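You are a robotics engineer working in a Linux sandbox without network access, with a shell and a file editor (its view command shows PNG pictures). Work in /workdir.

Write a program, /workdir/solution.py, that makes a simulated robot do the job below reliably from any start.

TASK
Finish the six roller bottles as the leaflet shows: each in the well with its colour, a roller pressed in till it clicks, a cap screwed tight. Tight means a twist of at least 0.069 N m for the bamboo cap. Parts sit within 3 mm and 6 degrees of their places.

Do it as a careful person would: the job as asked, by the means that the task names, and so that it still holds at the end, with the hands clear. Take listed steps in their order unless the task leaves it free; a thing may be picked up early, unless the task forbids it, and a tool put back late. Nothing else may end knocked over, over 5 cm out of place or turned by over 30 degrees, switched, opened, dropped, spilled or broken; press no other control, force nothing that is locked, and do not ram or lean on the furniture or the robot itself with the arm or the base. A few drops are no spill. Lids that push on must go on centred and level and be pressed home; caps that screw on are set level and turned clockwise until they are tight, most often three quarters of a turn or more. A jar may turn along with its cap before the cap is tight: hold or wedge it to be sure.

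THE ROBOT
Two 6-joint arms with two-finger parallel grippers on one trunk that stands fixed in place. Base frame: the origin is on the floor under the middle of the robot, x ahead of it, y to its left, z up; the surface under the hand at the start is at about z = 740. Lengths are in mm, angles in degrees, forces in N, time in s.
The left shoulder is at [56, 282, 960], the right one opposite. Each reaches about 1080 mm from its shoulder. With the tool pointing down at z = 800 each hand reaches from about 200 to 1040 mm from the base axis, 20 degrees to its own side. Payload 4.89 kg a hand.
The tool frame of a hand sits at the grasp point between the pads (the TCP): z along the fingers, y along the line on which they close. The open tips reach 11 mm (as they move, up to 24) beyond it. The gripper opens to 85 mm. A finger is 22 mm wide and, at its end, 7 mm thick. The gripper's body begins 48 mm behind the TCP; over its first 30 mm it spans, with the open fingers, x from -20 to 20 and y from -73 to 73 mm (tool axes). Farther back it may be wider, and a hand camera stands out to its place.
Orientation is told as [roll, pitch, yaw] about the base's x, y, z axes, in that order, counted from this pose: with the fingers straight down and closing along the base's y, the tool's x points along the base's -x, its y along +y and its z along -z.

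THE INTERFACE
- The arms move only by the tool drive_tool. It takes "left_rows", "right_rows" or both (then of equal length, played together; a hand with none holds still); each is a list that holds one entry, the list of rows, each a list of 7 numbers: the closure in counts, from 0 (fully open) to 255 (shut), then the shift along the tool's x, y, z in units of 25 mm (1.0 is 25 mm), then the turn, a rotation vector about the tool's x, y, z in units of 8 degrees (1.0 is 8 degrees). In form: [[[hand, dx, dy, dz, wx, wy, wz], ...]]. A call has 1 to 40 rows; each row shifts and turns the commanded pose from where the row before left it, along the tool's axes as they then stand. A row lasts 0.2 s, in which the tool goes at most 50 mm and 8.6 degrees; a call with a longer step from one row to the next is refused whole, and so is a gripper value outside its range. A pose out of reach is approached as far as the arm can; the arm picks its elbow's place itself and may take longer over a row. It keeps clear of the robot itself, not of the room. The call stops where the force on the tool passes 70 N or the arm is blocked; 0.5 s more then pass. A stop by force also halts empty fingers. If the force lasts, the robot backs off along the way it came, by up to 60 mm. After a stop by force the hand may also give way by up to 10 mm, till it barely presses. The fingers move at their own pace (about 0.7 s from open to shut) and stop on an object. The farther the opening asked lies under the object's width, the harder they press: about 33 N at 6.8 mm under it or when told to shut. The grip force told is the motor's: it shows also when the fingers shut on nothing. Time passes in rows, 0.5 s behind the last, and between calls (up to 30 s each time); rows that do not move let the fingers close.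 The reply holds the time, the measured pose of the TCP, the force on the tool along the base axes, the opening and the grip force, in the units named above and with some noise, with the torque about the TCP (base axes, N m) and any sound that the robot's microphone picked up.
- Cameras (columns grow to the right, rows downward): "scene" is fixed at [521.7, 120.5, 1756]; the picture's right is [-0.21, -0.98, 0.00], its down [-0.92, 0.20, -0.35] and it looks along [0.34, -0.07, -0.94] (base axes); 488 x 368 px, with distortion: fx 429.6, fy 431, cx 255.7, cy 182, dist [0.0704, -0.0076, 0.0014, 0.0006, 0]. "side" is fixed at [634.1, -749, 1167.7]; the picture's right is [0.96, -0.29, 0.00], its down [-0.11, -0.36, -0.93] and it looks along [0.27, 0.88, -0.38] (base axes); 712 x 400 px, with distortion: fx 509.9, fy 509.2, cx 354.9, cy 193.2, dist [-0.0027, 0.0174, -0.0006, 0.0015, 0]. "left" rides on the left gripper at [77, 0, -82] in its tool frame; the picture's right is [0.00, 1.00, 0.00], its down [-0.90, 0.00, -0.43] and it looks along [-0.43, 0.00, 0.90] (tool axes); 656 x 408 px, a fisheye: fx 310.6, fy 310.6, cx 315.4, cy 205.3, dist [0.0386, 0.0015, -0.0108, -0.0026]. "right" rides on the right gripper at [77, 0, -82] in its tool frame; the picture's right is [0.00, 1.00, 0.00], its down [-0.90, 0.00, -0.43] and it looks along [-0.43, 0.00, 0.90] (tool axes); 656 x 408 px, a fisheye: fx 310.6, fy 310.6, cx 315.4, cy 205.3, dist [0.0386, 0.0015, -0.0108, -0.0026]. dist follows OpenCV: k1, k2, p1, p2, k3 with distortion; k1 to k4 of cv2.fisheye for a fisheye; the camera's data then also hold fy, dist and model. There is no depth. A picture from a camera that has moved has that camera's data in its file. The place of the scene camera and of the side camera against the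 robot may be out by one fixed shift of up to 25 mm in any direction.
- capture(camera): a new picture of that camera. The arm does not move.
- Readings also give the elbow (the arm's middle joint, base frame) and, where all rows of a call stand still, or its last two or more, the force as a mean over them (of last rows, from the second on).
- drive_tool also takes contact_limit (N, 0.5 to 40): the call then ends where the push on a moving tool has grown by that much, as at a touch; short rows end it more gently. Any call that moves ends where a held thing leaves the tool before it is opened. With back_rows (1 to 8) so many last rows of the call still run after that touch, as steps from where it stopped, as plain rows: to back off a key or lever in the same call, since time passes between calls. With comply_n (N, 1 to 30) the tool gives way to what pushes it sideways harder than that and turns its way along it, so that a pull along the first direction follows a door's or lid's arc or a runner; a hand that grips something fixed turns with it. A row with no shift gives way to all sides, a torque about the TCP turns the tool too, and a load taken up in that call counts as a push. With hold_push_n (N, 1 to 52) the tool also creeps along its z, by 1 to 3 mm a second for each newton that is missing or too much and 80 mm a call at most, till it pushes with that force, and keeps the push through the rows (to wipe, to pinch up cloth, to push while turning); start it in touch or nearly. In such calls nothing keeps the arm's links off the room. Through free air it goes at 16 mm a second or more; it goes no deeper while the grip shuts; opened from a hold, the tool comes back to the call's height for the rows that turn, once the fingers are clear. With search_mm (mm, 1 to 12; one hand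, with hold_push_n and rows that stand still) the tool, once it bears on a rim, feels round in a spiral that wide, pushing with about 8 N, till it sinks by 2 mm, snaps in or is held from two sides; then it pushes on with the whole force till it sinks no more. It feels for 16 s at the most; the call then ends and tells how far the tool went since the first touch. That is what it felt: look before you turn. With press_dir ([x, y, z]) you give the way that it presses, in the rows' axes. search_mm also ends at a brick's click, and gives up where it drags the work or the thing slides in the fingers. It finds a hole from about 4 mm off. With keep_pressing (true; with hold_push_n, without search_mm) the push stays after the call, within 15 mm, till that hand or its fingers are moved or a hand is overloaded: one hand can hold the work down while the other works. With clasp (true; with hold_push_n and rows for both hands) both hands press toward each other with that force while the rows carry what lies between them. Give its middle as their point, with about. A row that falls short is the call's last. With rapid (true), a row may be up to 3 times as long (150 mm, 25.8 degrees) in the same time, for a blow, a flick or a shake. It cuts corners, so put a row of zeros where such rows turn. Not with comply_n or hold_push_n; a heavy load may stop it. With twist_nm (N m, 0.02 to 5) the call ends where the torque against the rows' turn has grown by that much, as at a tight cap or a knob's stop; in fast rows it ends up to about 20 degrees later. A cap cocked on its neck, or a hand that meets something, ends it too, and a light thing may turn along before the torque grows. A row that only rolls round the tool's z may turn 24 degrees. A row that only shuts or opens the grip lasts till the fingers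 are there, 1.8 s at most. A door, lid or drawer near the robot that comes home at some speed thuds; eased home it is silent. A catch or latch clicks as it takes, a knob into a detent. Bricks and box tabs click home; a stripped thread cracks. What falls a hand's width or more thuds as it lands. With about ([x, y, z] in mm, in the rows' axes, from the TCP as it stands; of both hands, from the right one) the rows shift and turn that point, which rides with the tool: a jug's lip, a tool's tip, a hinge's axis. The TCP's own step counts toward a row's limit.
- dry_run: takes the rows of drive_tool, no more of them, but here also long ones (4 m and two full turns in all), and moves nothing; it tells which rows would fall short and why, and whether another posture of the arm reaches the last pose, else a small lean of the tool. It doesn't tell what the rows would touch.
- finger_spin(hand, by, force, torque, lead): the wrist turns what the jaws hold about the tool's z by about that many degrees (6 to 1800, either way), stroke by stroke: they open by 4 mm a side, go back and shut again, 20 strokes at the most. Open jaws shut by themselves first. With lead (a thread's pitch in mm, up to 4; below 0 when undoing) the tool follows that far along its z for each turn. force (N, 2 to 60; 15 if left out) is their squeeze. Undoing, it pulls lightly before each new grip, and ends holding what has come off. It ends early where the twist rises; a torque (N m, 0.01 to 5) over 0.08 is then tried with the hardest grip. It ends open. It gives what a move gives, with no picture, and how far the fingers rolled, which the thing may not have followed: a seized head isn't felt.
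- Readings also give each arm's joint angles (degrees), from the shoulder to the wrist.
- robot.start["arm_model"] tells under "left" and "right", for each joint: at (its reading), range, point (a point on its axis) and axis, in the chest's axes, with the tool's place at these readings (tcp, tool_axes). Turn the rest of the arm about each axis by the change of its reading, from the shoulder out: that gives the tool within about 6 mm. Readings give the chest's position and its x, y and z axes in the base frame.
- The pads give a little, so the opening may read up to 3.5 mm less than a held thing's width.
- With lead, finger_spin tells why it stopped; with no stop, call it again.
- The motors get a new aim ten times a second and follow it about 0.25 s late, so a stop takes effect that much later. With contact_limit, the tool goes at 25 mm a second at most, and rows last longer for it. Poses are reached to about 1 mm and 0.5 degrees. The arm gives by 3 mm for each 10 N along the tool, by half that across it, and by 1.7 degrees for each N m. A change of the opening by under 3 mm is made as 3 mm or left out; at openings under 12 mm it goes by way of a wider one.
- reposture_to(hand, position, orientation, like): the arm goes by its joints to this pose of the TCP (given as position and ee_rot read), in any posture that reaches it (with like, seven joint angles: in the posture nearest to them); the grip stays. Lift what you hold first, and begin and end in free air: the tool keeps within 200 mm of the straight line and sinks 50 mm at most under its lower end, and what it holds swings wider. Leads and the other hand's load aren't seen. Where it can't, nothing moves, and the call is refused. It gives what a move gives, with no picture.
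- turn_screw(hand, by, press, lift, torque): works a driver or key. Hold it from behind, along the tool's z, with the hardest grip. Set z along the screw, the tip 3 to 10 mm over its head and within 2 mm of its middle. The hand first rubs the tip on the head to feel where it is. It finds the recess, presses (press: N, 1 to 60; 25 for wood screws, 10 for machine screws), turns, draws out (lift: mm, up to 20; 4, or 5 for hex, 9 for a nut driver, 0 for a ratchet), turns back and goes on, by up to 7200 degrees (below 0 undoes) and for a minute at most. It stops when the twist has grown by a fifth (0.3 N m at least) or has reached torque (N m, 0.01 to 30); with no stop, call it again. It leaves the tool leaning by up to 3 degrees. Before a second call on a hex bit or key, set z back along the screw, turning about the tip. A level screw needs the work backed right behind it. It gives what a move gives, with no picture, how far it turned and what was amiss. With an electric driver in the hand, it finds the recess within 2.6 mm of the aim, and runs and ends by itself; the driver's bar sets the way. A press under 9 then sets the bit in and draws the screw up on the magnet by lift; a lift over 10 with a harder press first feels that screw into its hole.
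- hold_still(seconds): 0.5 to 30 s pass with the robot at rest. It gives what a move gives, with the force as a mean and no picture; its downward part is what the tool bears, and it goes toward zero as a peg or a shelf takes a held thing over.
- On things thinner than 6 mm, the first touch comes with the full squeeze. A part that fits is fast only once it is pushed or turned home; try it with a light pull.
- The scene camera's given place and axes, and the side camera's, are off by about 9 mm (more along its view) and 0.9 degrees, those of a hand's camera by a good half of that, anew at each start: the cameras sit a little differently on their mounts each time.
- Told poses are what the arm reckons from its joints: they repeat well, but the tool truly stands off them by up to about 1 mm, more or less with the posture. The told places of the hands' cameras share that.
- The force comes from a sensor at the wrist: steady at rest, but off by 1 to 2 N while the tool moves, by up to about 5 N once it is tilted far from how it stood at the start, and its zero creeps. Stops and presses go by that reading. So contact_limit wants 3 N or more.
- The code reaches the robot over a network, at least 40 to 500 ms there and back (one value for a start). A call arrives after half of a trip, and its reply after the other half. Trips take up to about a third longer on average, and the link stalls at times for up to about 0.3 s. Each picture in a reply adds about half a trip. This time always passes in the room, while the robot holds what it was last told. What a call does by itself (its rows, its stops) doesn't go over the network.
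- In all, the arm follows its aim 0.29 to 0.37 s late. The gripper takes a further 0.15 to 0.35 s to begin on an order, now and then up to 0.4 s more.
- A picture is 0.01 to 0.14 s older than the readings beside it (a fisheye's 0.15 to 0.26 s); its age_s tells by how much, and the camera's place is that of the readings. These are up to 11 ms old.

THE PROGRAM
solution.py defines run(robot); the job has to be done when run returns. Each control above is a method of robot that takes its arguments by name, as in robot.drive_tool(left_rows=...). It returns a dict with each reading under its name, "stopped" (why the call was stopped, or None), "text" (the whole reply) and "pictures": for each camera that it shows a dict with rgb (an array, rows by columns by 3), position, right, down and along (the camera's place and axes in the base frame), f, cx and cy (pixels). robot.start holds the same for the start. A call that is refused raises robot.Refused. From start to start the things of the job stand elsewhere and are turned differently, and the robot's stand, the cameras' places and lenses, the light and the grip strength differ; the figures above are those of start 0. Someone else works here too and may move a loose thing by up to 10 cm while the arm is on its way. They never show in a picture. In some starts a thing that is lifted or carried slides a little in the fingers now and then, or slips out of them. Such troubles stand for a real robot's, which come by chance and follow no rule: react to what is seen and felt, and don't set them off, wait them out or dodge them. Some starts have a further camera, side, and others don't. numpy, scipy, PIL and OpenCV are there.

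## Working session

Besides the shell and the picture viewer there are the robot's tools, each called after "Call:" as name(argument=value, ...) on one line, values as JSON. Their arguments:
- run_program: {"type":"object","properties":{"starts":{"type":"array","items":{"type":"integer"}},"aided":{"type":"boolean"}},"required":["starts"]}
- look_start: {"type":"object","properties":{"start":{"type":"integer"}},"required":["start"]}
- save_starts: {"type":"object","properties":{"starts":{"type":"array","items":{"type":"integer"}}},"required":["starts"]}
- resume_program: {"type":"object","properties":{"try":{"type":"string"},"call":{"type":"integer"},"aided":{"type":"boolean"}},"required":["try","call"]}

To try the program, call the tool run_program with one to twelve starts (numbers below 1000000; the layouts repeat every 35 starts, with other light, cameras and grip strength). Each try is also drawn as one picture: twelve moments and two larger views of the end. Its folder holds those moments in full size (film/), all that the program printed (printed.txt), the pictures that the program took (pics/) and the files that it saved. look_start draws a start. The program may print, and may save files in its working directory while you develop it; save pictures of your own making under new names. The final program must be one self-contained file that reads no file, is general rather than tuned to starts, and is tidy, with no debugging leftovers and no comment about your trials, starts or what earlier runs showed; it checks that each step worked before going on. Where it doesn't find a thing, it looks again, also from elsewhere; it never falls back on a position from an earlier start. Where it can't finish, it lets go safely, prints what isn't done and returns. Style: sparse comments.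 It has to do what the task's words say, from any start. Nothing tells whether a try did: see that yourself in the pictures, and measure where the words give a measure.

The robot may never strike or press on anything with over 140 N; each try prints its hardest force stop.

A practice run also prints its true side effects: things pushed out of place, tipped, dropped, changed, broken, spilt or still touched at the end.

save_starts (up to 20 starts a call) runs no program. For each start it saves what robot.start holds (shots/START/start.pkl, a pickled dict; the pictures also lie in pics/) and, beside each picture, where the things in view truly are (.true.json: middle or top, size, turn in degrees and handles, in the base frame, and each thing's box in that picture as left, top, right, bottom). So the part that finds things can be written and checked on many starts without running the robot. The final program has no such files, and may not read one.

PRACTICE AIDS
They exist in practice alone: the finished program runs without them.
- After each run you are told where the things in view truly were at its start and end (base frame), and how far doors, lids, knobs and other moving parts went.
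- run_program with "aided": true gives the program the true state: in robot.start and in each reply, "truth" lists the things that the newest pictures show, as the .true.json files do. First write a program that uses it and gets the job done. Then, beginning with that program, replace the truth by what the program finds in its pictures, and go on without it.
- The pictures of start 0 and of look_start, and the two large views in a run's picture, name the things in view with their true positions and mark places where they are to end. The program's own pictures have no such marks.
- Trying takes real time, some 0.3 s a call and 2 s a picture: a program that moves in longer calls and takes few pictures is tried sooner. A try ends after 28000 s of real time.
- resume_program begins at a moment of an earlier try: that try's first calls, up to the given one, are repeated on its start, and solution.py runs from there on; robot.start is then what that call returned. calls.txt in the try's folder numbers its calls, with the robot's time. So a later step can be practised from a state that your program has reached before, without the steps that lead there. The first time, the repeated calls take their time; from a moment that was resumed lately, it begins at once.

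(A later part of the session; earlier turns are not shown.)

```bash
cd /workdir; ls; ls src src_v3; wc -l src/*.py; cat build.sh
```

```text
F115.pkl
__pycache__
build.sh
cal.pkl
cal0.pkl
callpics.py
caps.pkl
dl.sh
ds.py
e1.py
e10.py
e11.py
e12.py
e13.py
e14.py
e15.py
e2.py
e3.py
e4.py
e5.py
e6.py
e7.py
e8.py
e9.py
ed.py
ends.pkl
ends.py
fin.py
lg.sh
lib.py
mont.py
o1.txt
o2.txt
pics
pr.sh
runs
shots
solution.py
src
src_v1
src_v2
src_v3
start0
t1.py
t10.py
t11.py
t12.py
t13.py
t14.py
t15.py
t2.py
t20.py
t21.py
t22.py
t23.py
t3.py
t30.py
t31.py
t32.py
t33.py
t34.py
t4.py
t40.py
t41.py
t42.py
t43.py
t44.py
t45.py
t46.py
t47.py
t48.py
t49.py
t5.py
t50.py
t51.py
t52.py
t53.py
t54.py
t55.py
t56.py
t57.py
t58.py
t6.py
t60.py
t61.py
t62.py
t63.py
t64.py
t65.py
t66.py
t67.py
t68.py
t69.py
t7.py
t70.py
t71.py
t72.py
t73.py
t8.py
t9.py
unused.py
v
src:
a_core.py
b_arm.py
c_view.py
collect.py
d_block.py
dbg.py
e_fixed.py
f_parts.py
g_scene.py
h_plan.py
i_job.py
x0.py
x1.py
x2.py
x3.py
x4.py
x5.py

src_v3:
a_core.py
b_arm.py
c_view.py
collect.py
d_block.py
dbg.py
e_fixed.py
f_parts.py
g_scene.py
h_plan.py
i_job.py
x0.py
x1.py
x2.py
x3.py
x4.py
  151 src/a_core.py
  136 src/b_arm.py
   95 src/c_view.py
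   45 src/collect.py
   96 src/d_block.py
   93 src/dbg.py
   82 src/e_fixed.py
  238 src/f_parts.py
  119 src/g_scene.py
  224 src/h_plan.py
  534 src/i_job.py
   65 src/x0.py
   12 src/x1.py
   21 src/x2.py
   27 src/x3.py
   14 src/x4.py
   20 src/x5.py
 1972 total
#!/bin/sh
# ./build.sh -> development build with logging; ./build.sh final -> the finished program
cd /workdir
if [ "$1" = final ]; then cat src/[a-i]_*.py > solution.py; else cat src/[a-i]_*.py src/dbg.py $1 > solution.py; fi
python -m py_compile solution.py && wc -l solution.py
```

```bash
cd /workdir; diff -r src_v3 src | grep -v '^Only' | head -400
```

```text
diff -r src_v3/dbg.py src/dbg.py
82a83,84
> def _lab(b): return [round(wrap(t['yaw'] - 90)) for t in _ST['truth'] or [] if t['name'].startswith(b.kind.name.split()[0])]
> _wrap(None, 'label_bearing', lambda r, b, v: (b.kind, wrap(r), 'true', _lab(b), 'want', wrap(_ST['job'].scene.block.yaw - 90), v, [round(angle(x.eye - b.centre, UP)) for x in v]), False)
diff -r src_v3/f_parts.py src/f_parts.py
124a125
> LABEL_ARC = 223
221a223,238
> 
> 
> def label_bearing(bottle, views):
>     """The direction that a standing bottle's label faces."""
>     out, offsets, evidence = heading(np.arange(360.0)), np.linspace(-13, 13, 105)[:, None], 0
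>     for view in views:
>         like, toward = bottle.kind.likeness(view).clip(0, 0.5), unit((view.eye - bottle.centre) * [1, 1, 0])
>         across = offsets * np.cross(UP, toward)
>         shoulder = bottle.centre + 16 * UP + across + np.sqrt((100 - offsets ** 2).clip(0)) * toward
>         coloured = sample(like, view.project(shoulder))
>         middle = bottle.centre + coloured @ across / (coloured.sum() + 1)
>         band = middle + 10 * out + grid([0], [0], [-7, -2, 3])[:, None]
>         weight = (out @ toward - 0.4).clip(0) * view.sees(band).min(0)
>         evidence = evidence + weight * (0.25 - sample(like, view.project(band)).mean(0))
>     on_label = ndimage.uniform_filter1d(evidence, LABEL_ARC, mode="wrap")
>     return ndimage.gaussian_filter1d(on_label, 8, mode="wrap").argmax()
diff -r src_v3/g_scene.py src/g_scene.py
102c102,105
<                 middle, known = spot + UP * kind.radius, self.parts + self.mounted()
---
>                 # Smaller parts give way to larger ones: a bottle's label can pass for a roller.
>                 smaller = [other for other in self.parts if other.kind.half < kind.half]
>                 known = [other for other in self.parts + self.mounted() if other not in smaller]
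>                 middle = spot + UP * kind.radius
107c110,111
<                     self.parts.append(part)
---
>                     inside = [other for other in smaller if part.covers(other.centre, 1)]
>                     self.parts = [other for other in self.parts if other not in inside] + [part]
diff -r src_v3/i_job.py src/i_job.py
241a242
>         deep_enough = max(rest + 3.5, entry / 2)
261c262
<             if arm.pose()[0][2] - p[2] > rest + 3.5:
---
>             if arm.pose()[0][2] - p[2] > deep_enough:
264c265
<             if arm.pose()[0][2] - p[2] < rest + 3.5 or "snap" in arm.sounds:
---
>             if arm.pose()[0][2] - p[2] < deep_enough or "snap" in arm.sounds:
357a359,364
>     def around_cap(self, well):
>         p, R = self.over_well(well, 31, -160)
>         if self.arm.lower(p + UP * 74) > 3:
>             raise Setback("the fingers met the cap")
>         return p, R
> 
364,366c371
<         p, R = self.over_well(well, 31, -160)
<         if arm.lower(p + UP * 74) > 3:
<             raise Setback("the fingers met the cap")
---
>         p, R = self.around_cap(well)
396a402,421
>     def face_label(self, well):
>         """Turns a finished bottle till its label faces its dot; clockwise only, which cannot loosen the cap."""
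>         self.use(self.right)
>         arm, scene = self.arm, self.scene
>         for _ in range(4):
>             self.locate_block()
>             bottle = scene.seat(well, self.order[well])
>             views = [self.look(bottle.centre, scene.block.axes @ [side, 0.75, 1], 170) for side in (-0.85, 0.85)]
>             degrees = (label_bearing(bottle, views) - scene.block.yaw + 90) % 360
>             if abs(wrap(degrees)) < 3:
>                 return
>             p, R = self.around_cap(well)
>             for stroke in np.diff(np.linspace(0, degrees, 2 + int(degrees > 200))):
>                 arm.go((p + UP * 74, R), swing=24)
>                 arm.grip(0)
>                 arm.twist(stroke)
>                 arm.grip(28)
>             self.rise(25)
>         raise Setback("the label does not face the front")
> 
493c518,519
<         for name, step in ("seating", self.seat_bottle), ("roller", self.press_roller), ("cap", self.screw_cap):
---
>         for name, step in (("seating", self.seat_bottle), ("roller", self.press_roller),
>                            ("cap", self.screw_cap), ("label", self.face_label)):
```

```bash
cd /workdir; cat src/a_core.py src/b_arm.py src/c_view.py src/d_block.py
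```

```text
"""Finishes six roller bottles: bottles into their wells, rollers pressed in, caps screwed tight.

Lengths are in mm, angles in degrees and forces in N, in the base frame unless said otherwise.
"""
from collections import namedtuple
from contextlib import contextmanager, suppress
from dataclasses import dataclass
from functools import cache, lru_cache
from itertools import product

import cv2
import numpy as np
from scipy import ndimage
from scipy.optimize import least_squares, linear_sum_assignment
from scipy.spatial.transform import Rotation

TABLE = 740.0
UP = np.array([0.0, 0.0, 1.0])
TOOL_DOWN = np.diag([-1.0, 1.0, -1.0])
CAMERA_AT = np.array([77.0, 0.0, -82.0])
CAMERA_AXES = np.array([[0, 1, 0], [-0.9026, 0, -0.4305], [-0.4305, 0, 0.9026]]).T
OPEN = 85.5
RNG = np.random.default_rng(0)


class Setback(Exception):
    """A step did not work and has to be planned anew."""


# ---------------------------------------------------------------- geometry

def norm(v):
    return np.linalg.norm(v, axis=-1)


def unit(v):
    return v / (norm(v)[..., None] + 1e-12)


def dot(a, b):
    return np.sum(a * b, axis=-1)


def heading(deg):
    a = np.radians(deg)
    return np.stack([np.cos(a), np.sin(a), 0 * a], -1)


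def azimuth(v):
    return np.degrees(np.arctan2(v[..., 1], v[..., 0]))


def wrap(deg):
    return (deg + 180) % 360 - 180


def angle(a, b):
    return np.degrees(np.arccos(np.clip(dot(unit(a), unit(b)), -1, 1)))


def turn(rotvec):
    return Rotation.from_rotvec(np.array(rotvec, float), degrees=True).as_matrix()


def turn_between(R0, R1):
    return Rotation.from_matrix(np.swapaxes(R0, -1, -2) @ R1).as_rotvec(degrees=True)


def align(a, b):
    return turn(unit(np.cross(a, b)) * angle(a, b)[..., None])


def tool_axes(roll, pitch, yaw):
    angles = np.stack(np.broadcast_arrays(roll, pitch, yaw), -1)
    return Rotation.from_euler("xyz", angles, degrees=True).as_matrix() @ TOOL_DOWN


def at_height(p, z):
    return np.array([p[0], p[1], z], float)


def grid(*axes):
    return np.stack(np.meshgrid(*axes, indexing="ij"), -1).reshape(-1, len(axes)).astype(float)


def tip(width):
    """How far the finger tips reach beyond the TCP at this opening."""
    return np.sqrt(57.5 ** 2 - (width / 2 - 5.5) ** 2) - 33


class Frame:
    """A place and a turn about the vertical."""

    def __init__(self, origin, yaw):
        self.origin, self.yaw = np.array(origin, float), float(yaw)
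        self.axes = turn(UP * yaw)

    def world(self, local):
        return self.origin + np.asarray(local, float) @ self.axes.T

    def local(self, world):
        return (world - self.origin) @ self.axes


class Linkage:
    """Closed-form kinematics of one arm in its elbow-up posture."""

    UPPER, FORE, OFFSET, WRIST, TOOL = 425.0, 392.0, 134.0, 100.0, 242.0
    FOLDED = 300.0
    CROSSING = 280.0  # farther over the middle, the wrist would meet the other hand at rest

    def __init__(self, side):
        self.side = side
        self.base = np.array([60.0, 420.0 * side, 960.0])
        self.wall = np.inf

    def solve(self, p, R):
        """The arm's room to spare, the wrist's pitch, sway and roll, and the places of its joints."""
        z = R[..., 2]
        centre = p - self.TOOL * z - self.base
        lean = np.arcsin(np.clip(self.OFFSET / norm(centre[..., :2]), 0, 1))
        out = heading(azimuth(centre) + self.side * np.degrees(lean))
        across = np.cross(UP, out)
        link = unit(np.cross(z, across))
        wrist = centre - self.WRIST * link
        angles = np.degrees(np.stack([
            np.arctan2(link[..., 2], dot(link, out)),
            np.arcsin(np.clip(dot(z, across), -1, 1)),
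            np.arctan2(dot(R[..., 1], link), -dot(R[..., 0], link))], -1))
        joints = self.base + np.stack([centre, wrist, wrist + across * self.side * self.OFFSET], -2)
        stretch, outward = np.hypot(dot(wrist, out), wrist[..., 2]), self.side * joints[..., 1]
        spares = self.UPPER + self.FORE - stretch, self.wall - outward.max(-1), self.CROSSING + outward.min(-1)
        return np.min(spares, 0), angles, joints

    def reaches(self, p, R, margin=4.0):
        spare, angles, joints = self.solve(p, R)
        unfolded = norm(joints[..., 2, :] - self.base) > self.FOLDED
        return (spare > margin) & unfolded & np.all(np.abs(angles) < [72, 60, 167], -1)

    def axes(self, p, angles):
        """The tool's axes at p for a given pitch, sway and roll of the wrist."""
        pitch, sway, roll = np.radians(angles)
        rel = p - self.base
        aside = self.TOOL * np.sin(sway) - self.side * self.OFFSET
        out = heading(azimuth(rel) - np.degrees(np.arcsin(np.clip(aside / norm(rel[:2]), -1, 1))))
        link = out * np.cos(pitch) + UP * np.sin(pitch)
        z = (out * np.sin(pitch) - UP * np.cos(pitch)) * np.cos(sway) + np.cross(UP, out) * np.sin(sway)
        x = -link * np.cos(roll) - np.cross(z, link) * np.sin(roll)
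        return np.stack([x, np.cross(z, x), z], -1)


# ---------------------------------------------------------------- arms

class Arm:
    """One arm with its gripper and camera."""

    def __init__(self, robot, name, readings):
        self.robot, self.name, self.readings = robot, name, readings
        self.side = 1 if name == "left" else -1
        self.links = Linkage(self.side)
        self.mount = np.zeros(6)
        self.rest = np.array([480.0, 450 * self.side, 1050]), TOOL_DOWN
        self.opening = OPEN
        self.aim = self.pose()
        self.held = self.load = self.last_seen = self.lost = None
        self.sounds = ""

    def read(self, what):
        return self.readings[f"{self.name}_{what}"]

    def pose(self):
        return np.array(self.read("position"), float), tool_axes(*self.read("ee_rot"))

    def width(self):
        return self.read("grip_width")

    def row(self, shift=(0, 0, 0), spin=(0, 0, 0)):
        closure = round(float(np.clip(255 * (1 - self.opening / OPEN), 0, 255)))
        return [closure] + [float(v) / 25 for v in shift] + [float(v) / 8 for v in spin]

    def drive(self, rows, **options):
        for first in range(0, len(rows), 40):
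            try:
                reply = self.robot.drive_tool(**{f"{self.name}_rows": [rows[first:first + 40]]}, **options)
            except self.robot.Refused as refusal:
                raise Setback(f"a move was refused: {refusal}")
            self.readings.update(reply)
            self.sounds += str(reply.get("heard") or "")
            self.aim = self.pose()
            if reply["stopped"]:
                break
        return reply

    def path(self, start, stops, step=50.0, swing=18.0):
        """Poses along straight lines through the stops, the wrist kept within its range."""
        poses = [start]
        for p1, R1 in stops:
            p0, R0 = poses[-1]
            a0, a1 = self.links.solve(p0, R0)[1], self.links.solve(p1, R1)[1]
            spin = turn_between(R0, R1)
            direct = norm(spin) < 15 and abs(a1[2] - a0[2]) < 120
            sweep = norm(spin) if direct else max(norm(spin), norm(a1 - a0))
            count = int(max(1, np.ceil(np.hypot(norm(p1 - p0) / step, sweep / swing))))
            for t in np.arange(1, count + 1) / count:
                p = p0 + t * (p1 - p0)
                poses.append((p, R0 @ turn(t * spin) if direct else self.links.axes(p, a0 + t * (a1 - a0))))
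        return poses

    def follow(self, stops, step=50.0, swing=18.0, settle=2, **options):
        poses = self.path(self.aim, stops, step, swing)
        steps = [(R0.T @ (p1 - p0), turn_between(R0, R1)) for (p0, R0), (p1, R1) in zip(poses, poses[1:])]
        if any(norm(shift) > 49 or norm(spin) > 8.5 for shift, spin in steps):
            options["rapid"] = True
        reply = self.drive([self.row(*s) for s in steps] + [self.row()] * settle, **options)
        (p, R), (want_p, want_R) = self.pose(), poses[-1]
        off = turn_between(want_R, R)
        if not reply["stopped"] and norm(p - want_p) < 1.5 and norm(off) < 1:
            self.aim = want_p + 0.4 * (p - want_p), want_R @ turn(0.4 * off)
        return reply

    def go(self, *stops, **options):
        """Moves through free air and checks that the last stop is reached."""
        p, R = stops[-1]
        for _ in range(2):
            reply = self.follow(stops, **options)
            if reply["stopped"]:
                self.check_grip()
                raise Setback(f"the {self.name} arm was stopped: {reply['stopped']}")
            if norm(self.pose()[0] - p) < 2 and norm(turn_between(self.pose()[1], R)) < 1.5:
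                return
            if norm(self.read("force")) > 15:
                raise Setback(f"the {self.name} arm met something")
            stops = stops[-1:]
        raise Setback(f"the {self.name} arm fell short")

    def lower(self, p):
        """Moves slowly to p until a touch holds the tool twice; tells how much of the way is left."""
        way, R, left = unit(p - self.aim[0]), self.aim[1], np.inf
        for _ in range(5):
            reply = self.follow([(p, R)], step=2.5, settle=0, contact_limit=4)
            before, left = left, float((p - self.pose()[0]) @ way)
            if not reply["stopped"] or left < 0.7 or before - left < 0.7:
                break
        return left

    def push(self, force, **options):
        down = [float(v) for v in -self.aim[1][2]]
        self.drive([self.row()] * 8, hold_push_n=force, press_dir=down, **options)
        self.unload()

    def unload(self):
        """Takes back the give of the arm under a downward push."""
        self.drive([self.row(self.aim[1][2] * 0.4 * max(self.read("force")[2] - 3, 0))])

    def twist(self, degrees):
        """Turns the hand clockwise and tells the torque that has built up against it."""
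        before = self.read("wrist_torque")[2]
        self.drive([self.row(spin=degrees / 9 * UP)] * 9)
        return self.read("wrist_torque")[2] - before

    def release(self):
        self.held = None
        self.grip(min(self.width() + 10, OPEN))

    def check_grip(self):
        if self.held is not None:
            kind = self.held.kind
            if not -3.5 < self.width() - 2 * (kind.half if abs(self.held.axis[1]) > 0.7 else kind.radius) < 1.5:
                self.lost = self.last_seen
                self.held = None
                raise Setback(f"the {kind.name} is not in the fingers")

    def points(self):
        """The hand with its load, in the tool frame."""
        loaded = self.held is not None or self.load is not None
        points = hand_points(round(self.width() if loaded else self.opening))[0]
        return np.concatenate([points, self.load if self.held is None else self.held.skin(7, 8)]) if loaded else points

    def grip(self, opening):
        self.opening, aim = opening, self.aim
        self.drive([self.row()])
        if norm(self.aim[0] - aim[0]) < 1.5:
            self.aim = aim
        return self.width()

    def picture(self):
        return View(self.robot.capture(camera=self.name)["pictures"][self.name], self)


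# ---------------------------------------------------------------- pictures

def finger_sections(width):
    """Cross-sections of a finger from its tip back: z, inner y, outer y and half its x."""
    end, inner = tip(width), width / 2
    return np.array([(end, inner, inner + 7.5, 11), (end - 5, inner, inner + 7.5, 11),
                     (end - 6, inner, inner + 13, 11), (end - 30, inner, inner + 15, 11),
                     (end - 38, inner, inner + 25, 18), (end - 46, inner + 4, inner + 30, 18),
                     (-70, 8, 63 + width / 8.5, 20)])


def corners(section):
    z, inner, outer, half = section
    return grid([-half, half], [inner, outer], [z])


class View:
    """A picture of a hand camera, split into brightness and colour."""

    def __init__(self, picture, arm):
        self.arm, self.tool, self.width = arm, arm.pose(), arm.width()
        self.focal = np.array([picture["f"], picture["fy"]], np.float32)
        self.middle = np.array([picture["cx"], picture["cy"]], np.float32)
        self.lens = [float(k) for k in picture["dist"]][::-1] + [1.0]
        self.rgb = cv2.GaussianBlur(picture["rgb"].astype(np.float32), (0, 0), 0.7)
        self.place()
        self.light = np.log(self.rgb.max(-1) + 10)
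        balanced = self.rgb / self.white()
        red, green, blue = np.moveaxis(balanced / (balanced.mean(-1, keepdims=True) + 12), -1, 0)
        self.tint = np.dstack([red - (green + blue) / 2, 0.866 * (green - blue)])

    def aim(self):
        (p, R), mount = self.tool, self.arm.mount
        self.eye, self.axes = p + R @ (CAMERA_AT + mount[:3]), R @ CAMERA_AXES @ turn(mount[3:])

    def place(self):
        """Sets the camera's pose and marks the pixels that the fingers leave clear."""
        self.aim()
        p, R = self.tool
        rows, columns = np.indices(self.rgb.shape[:2])
        clear = (np.hypot(columns - self.middle[0], rows - self.middle[1]) < 1.06 * self.focal[0]).astype(np.uint8)
        sections = finger_sections(self.width)
        for side, pair in product((1, -1), zip(sections, sections[1:])):
            outline = self.project(p + np.vstack([corners(s) for s in pair]) * [1, side, 1] @ R.T)
            cv2.fillConvexPoly(clear, cv2.convexHull(outline.round().astype(np.int32)), 0)
        self.clear = cv2.erode(clear, np.ones((7, 7), np.uint8), borderValue=0).astype(np.float32)

    def white(self):
        """The colour that the bare table has in this picture."""
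        pixels = self.rgb[::4, ::4][self.clear[::4, ::4] > 0] + 1
        pixels = pixels[pixels.max(-1) <= max(250, np.percentile(pixels.max(-1), 30))]
        pixels = pixels[pixels.min(-1) >= np.percentile(pixels.min(-1), 70)]
        return np.median(pixels / pixels.mean(-1, keepdims=True), 0)

    def project(self, points):
        seen = (np.asarray(points) - self.eye).astype(np.float32) @ self.axes.astype(np.float32)
        aside = np.hypot(seen[..., 0], seen[..., 1]) + 1e-6
        theta = np.minimum(np.arctan2(aside, seen[..., 2]), 1.35)
        return seen[..., :2] * (theta * np.polyval(self.lens, theta ** 2) / aside)[..., None] * self.focal + self.middle

    def sees(self, points):
        return sample(self.clear, self.project(points))


def sample(image, pixels):
    flat = np.asarray(pixels, np.float32).reshape(-1, 2)
    padded = np.concatenate([flat, np.zeros((1024 - len(flat) % 1024, 2), np.float32)]).reshape(-1, 1024, 2)
    values = cv2.remap(image, padded, None, cv2.INTER_LINEAR, borderMode=cv2.BORDER_REPLICATE)
    return values.reshape(-1, *image.shape[2:])[:len(flat)].reshape(np.shape(pixels)[:-1] + image.shape[2:])


def blur(image, sigma):
    return cv2.GaussianBlur(image, (0, 0), sigma)


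def climb(score, starts, spread, rounds=14, tries=40):
    """Improves each start by a narrowing random search; gives the ends and their scores, best first."""
    best = np.array(starts, float).reshape(-1, len(spread))
    rows = np.arange(len(best))
    for scale in np.geomspace(1, 0.04, rounds):
        trials = best[:, None] + RNG.normal(size=(len(best), tries, len(spread))) * spread * scale
        trials[:, 0] = best
        scores = score(trials.reshape(-1, len(spread))).reshape(len(best), tries)
        best, value = trials[rows, scores.argmax(1)], scores.max(1)
    order = np.argsort(-value)
    return best[order], value[order]


def placed(poses, points):
    """Where points, given with their true heights, lie for each pose (x, y, yaw)."""
    along = heading(poses[:, 2])[:, None]
    flat = points[:, :1] * along + points[:, 1:2] * np.cross(UP, along)
    return flat + (poses[:, :3] * [1, 1, 0])[:, None] + points * UP


# ---------------------------------------------------------------- the block

BLOCK_HALF = (124, 29)
BLOCK_TOP, WELL_BOTTOM = TABLE + 24, TABLE + 6
WELLS = grid(np.arange(-100, 101, 40), [8], [BLOCK_TOP])
DOTS = WELLS - [0, 24, 0]


def block_score(views, poses, order):
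    """How much the dots stand out bright and coloured, and the wells dark, against the wood between them."""
    marks = np.concatenate([DOTS, WELLS])
    points = placed(poses, np.concatenate([marks, marks - [18, 0, 0], marks + [18, 0, 0]]))
    total = 0
    for view in views:
        pixels = view.project(points)
        seen = sample(np.dstack([blur(view.light, 2), view.clear]), pixels).reshape(-1, 3, 12, 2)
        step = (seen[:, :1, :, 0] - seen[:, 1:, :, 0]) * np.repeat([1, -1], 6)
        wood = seen[:, 1:, :, 0] - np.median(seen[:, 1:, :, 0], axis=(1, 2), keepdims=True)
        fits = np.tanh(step.min(1) / 0.4) / (1 + (np.abs(wood).max(1) / 0.4) ** 2)
        for well, kind in enumerate(order):
            fits[:, well] *= 0.5 + 1.5 * sample(blur(kind.likeness(view), 2), pixels[:, well])
        total = total + (fits * seen[..., 1].min(1)).mean(1)
    return total / len(views)


def find_block(views, order=(), around=(790, 50), reach=330):
    poses = grid(*[np.arange(c - reach, c + reach, 8) for c in around[:2]], np.arange(0, 360, 5))
    scores = np.concatenate([block_score(views, some, order) for some in np.array_split(poses, reach // 12)])
    poses, scores = climb(lambda q: block_score(views, q, order), poses[np.argsort(-scores)[:40]], [5, 5, 3])
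    if scores[0] < 0.25:
        raise Setback("the block was not found")
    return Frame(at_height(poses[0], 0), poses[0, 2])


def round_mark(view, centre, radius, span):
    """The middle of the level circle whose edge shows near a place, or None."""
    spokes = heading(np.arange(0, 360, 9.0))
    for span in (span, 2.5, 1.5):
        radii = np.arange(radius - span, radius + span, 0.1)
        profile = sample(view.rgb, view.project(centre + spokes[:, None] * radii[:, None]))
        slope = norm(ndimage.gaussian_filter1d(profile, 4, axis=1, order=1))
        edge = spokes[:, :2] * radii[slope.argmax(1), None]
        fit = least_squares(lambda q: norm(edge - q[:2]) - q[2], [0, 0, radius], loss="cauchy", f_scale=0.3)
        centre = centre + fit.x * [1, 1, 0]
    whole = view.sees(centre + spokes * radius).min() > 0.5
    return centre if whole and np.mean(np.abs(fit.fun) < 0.5) > 0.75 and abs(fit.x[2] - radius) < 0.8 else None


def sight_marks(view, block):
    marks = [(mark, 8) for mark in DOTS] + [(mark, 10.5) for mark in WELLS]
    seen = [(mark, round_mark(view, block.world(mark), radius, 5)) for mark, radius in marks]
    return [(mark, centre) for mark, centre in seen if centre is not None]


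def track_block(view, block, order):
    """The block's exact pose, or None if it does not show about where it was."""
    seen = np.array(sight_marks(view, block))
    if len(seen) < 3 or np.ptp(seen[:, 0, 0]) < 70:
        return None
    fit = least_squares(lambda q: (placed(q[None], seen[:, 0])[0] - seen[:, 1]).ravel(),
                        [*block.origin[:2], block.yaw], loss="cauchy", f_scale=0.4)
    block = Frame(at_height(fit.x, 0), fit.x[2])
    dots = view.project(block.world(DOTS))
    colours = sum(sample(kind.likeness(view), pixel) > 0.25 for kind, pixel in zip(order, dots))
    return block if colours >= 2 and np.sum(norm(fit.fun.reshape(-1, 3)) < 1) >= 3 else None


def calibrate(arm, views, block):
    """Fits the block's pose and the camera's seat on the hand to the dots and wells in several views."""
    sightings = []
    for view in views:
        with suppress(Setback):
            frame = find_block([view], (), block.origin, 40)
            if norm(frame.world(DOTS) - block.world(DOTS)).max() < 36:
                sightings += [(view, mark, view.project(centre)) for mark, centre in sight_marks(view, frame)]

    def misses(q):
        arm.mount = q[3:]
        for view in views:
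            view.aim()
        frame = Frame(at_height(q, 0), q[2])
        off = [view.project(frame.world(mark)) - pixel for view, mark, pixel in sightings]
        return np.concatenate(off + [q[3:] * [0.05, 0.05, 0.05, 1, 1, 1]])

    fit = least_squares(misses, [*block.origin[:2], block.yaw, *arm.mount], loss="soft_l1", f_scale=0.5,
                        jac=lambda q: np.array([misses(q + d) - misses(q - d) for d in 0.05 * np.eye(9)]).T / 0.1)
    fitting = [view for (view, _, _), miss in zip(sightings, norm(fit.fun.reshape(-1, 2))) if miss < 1.5]
    if min(map(fitting.count, views)) < 3 or norm(fit.x[3:6]) > 20 or norm(fit.x[6:]) > 2.5:
        arm.mount = np.zeros(6)
        raise Setback("the block's marks were not seen well")
    arm.mount = fit.x[3:]
    for view in views:
        view.place()
    return Frame(at_height(fit.x, 0), fit.x[2])
```

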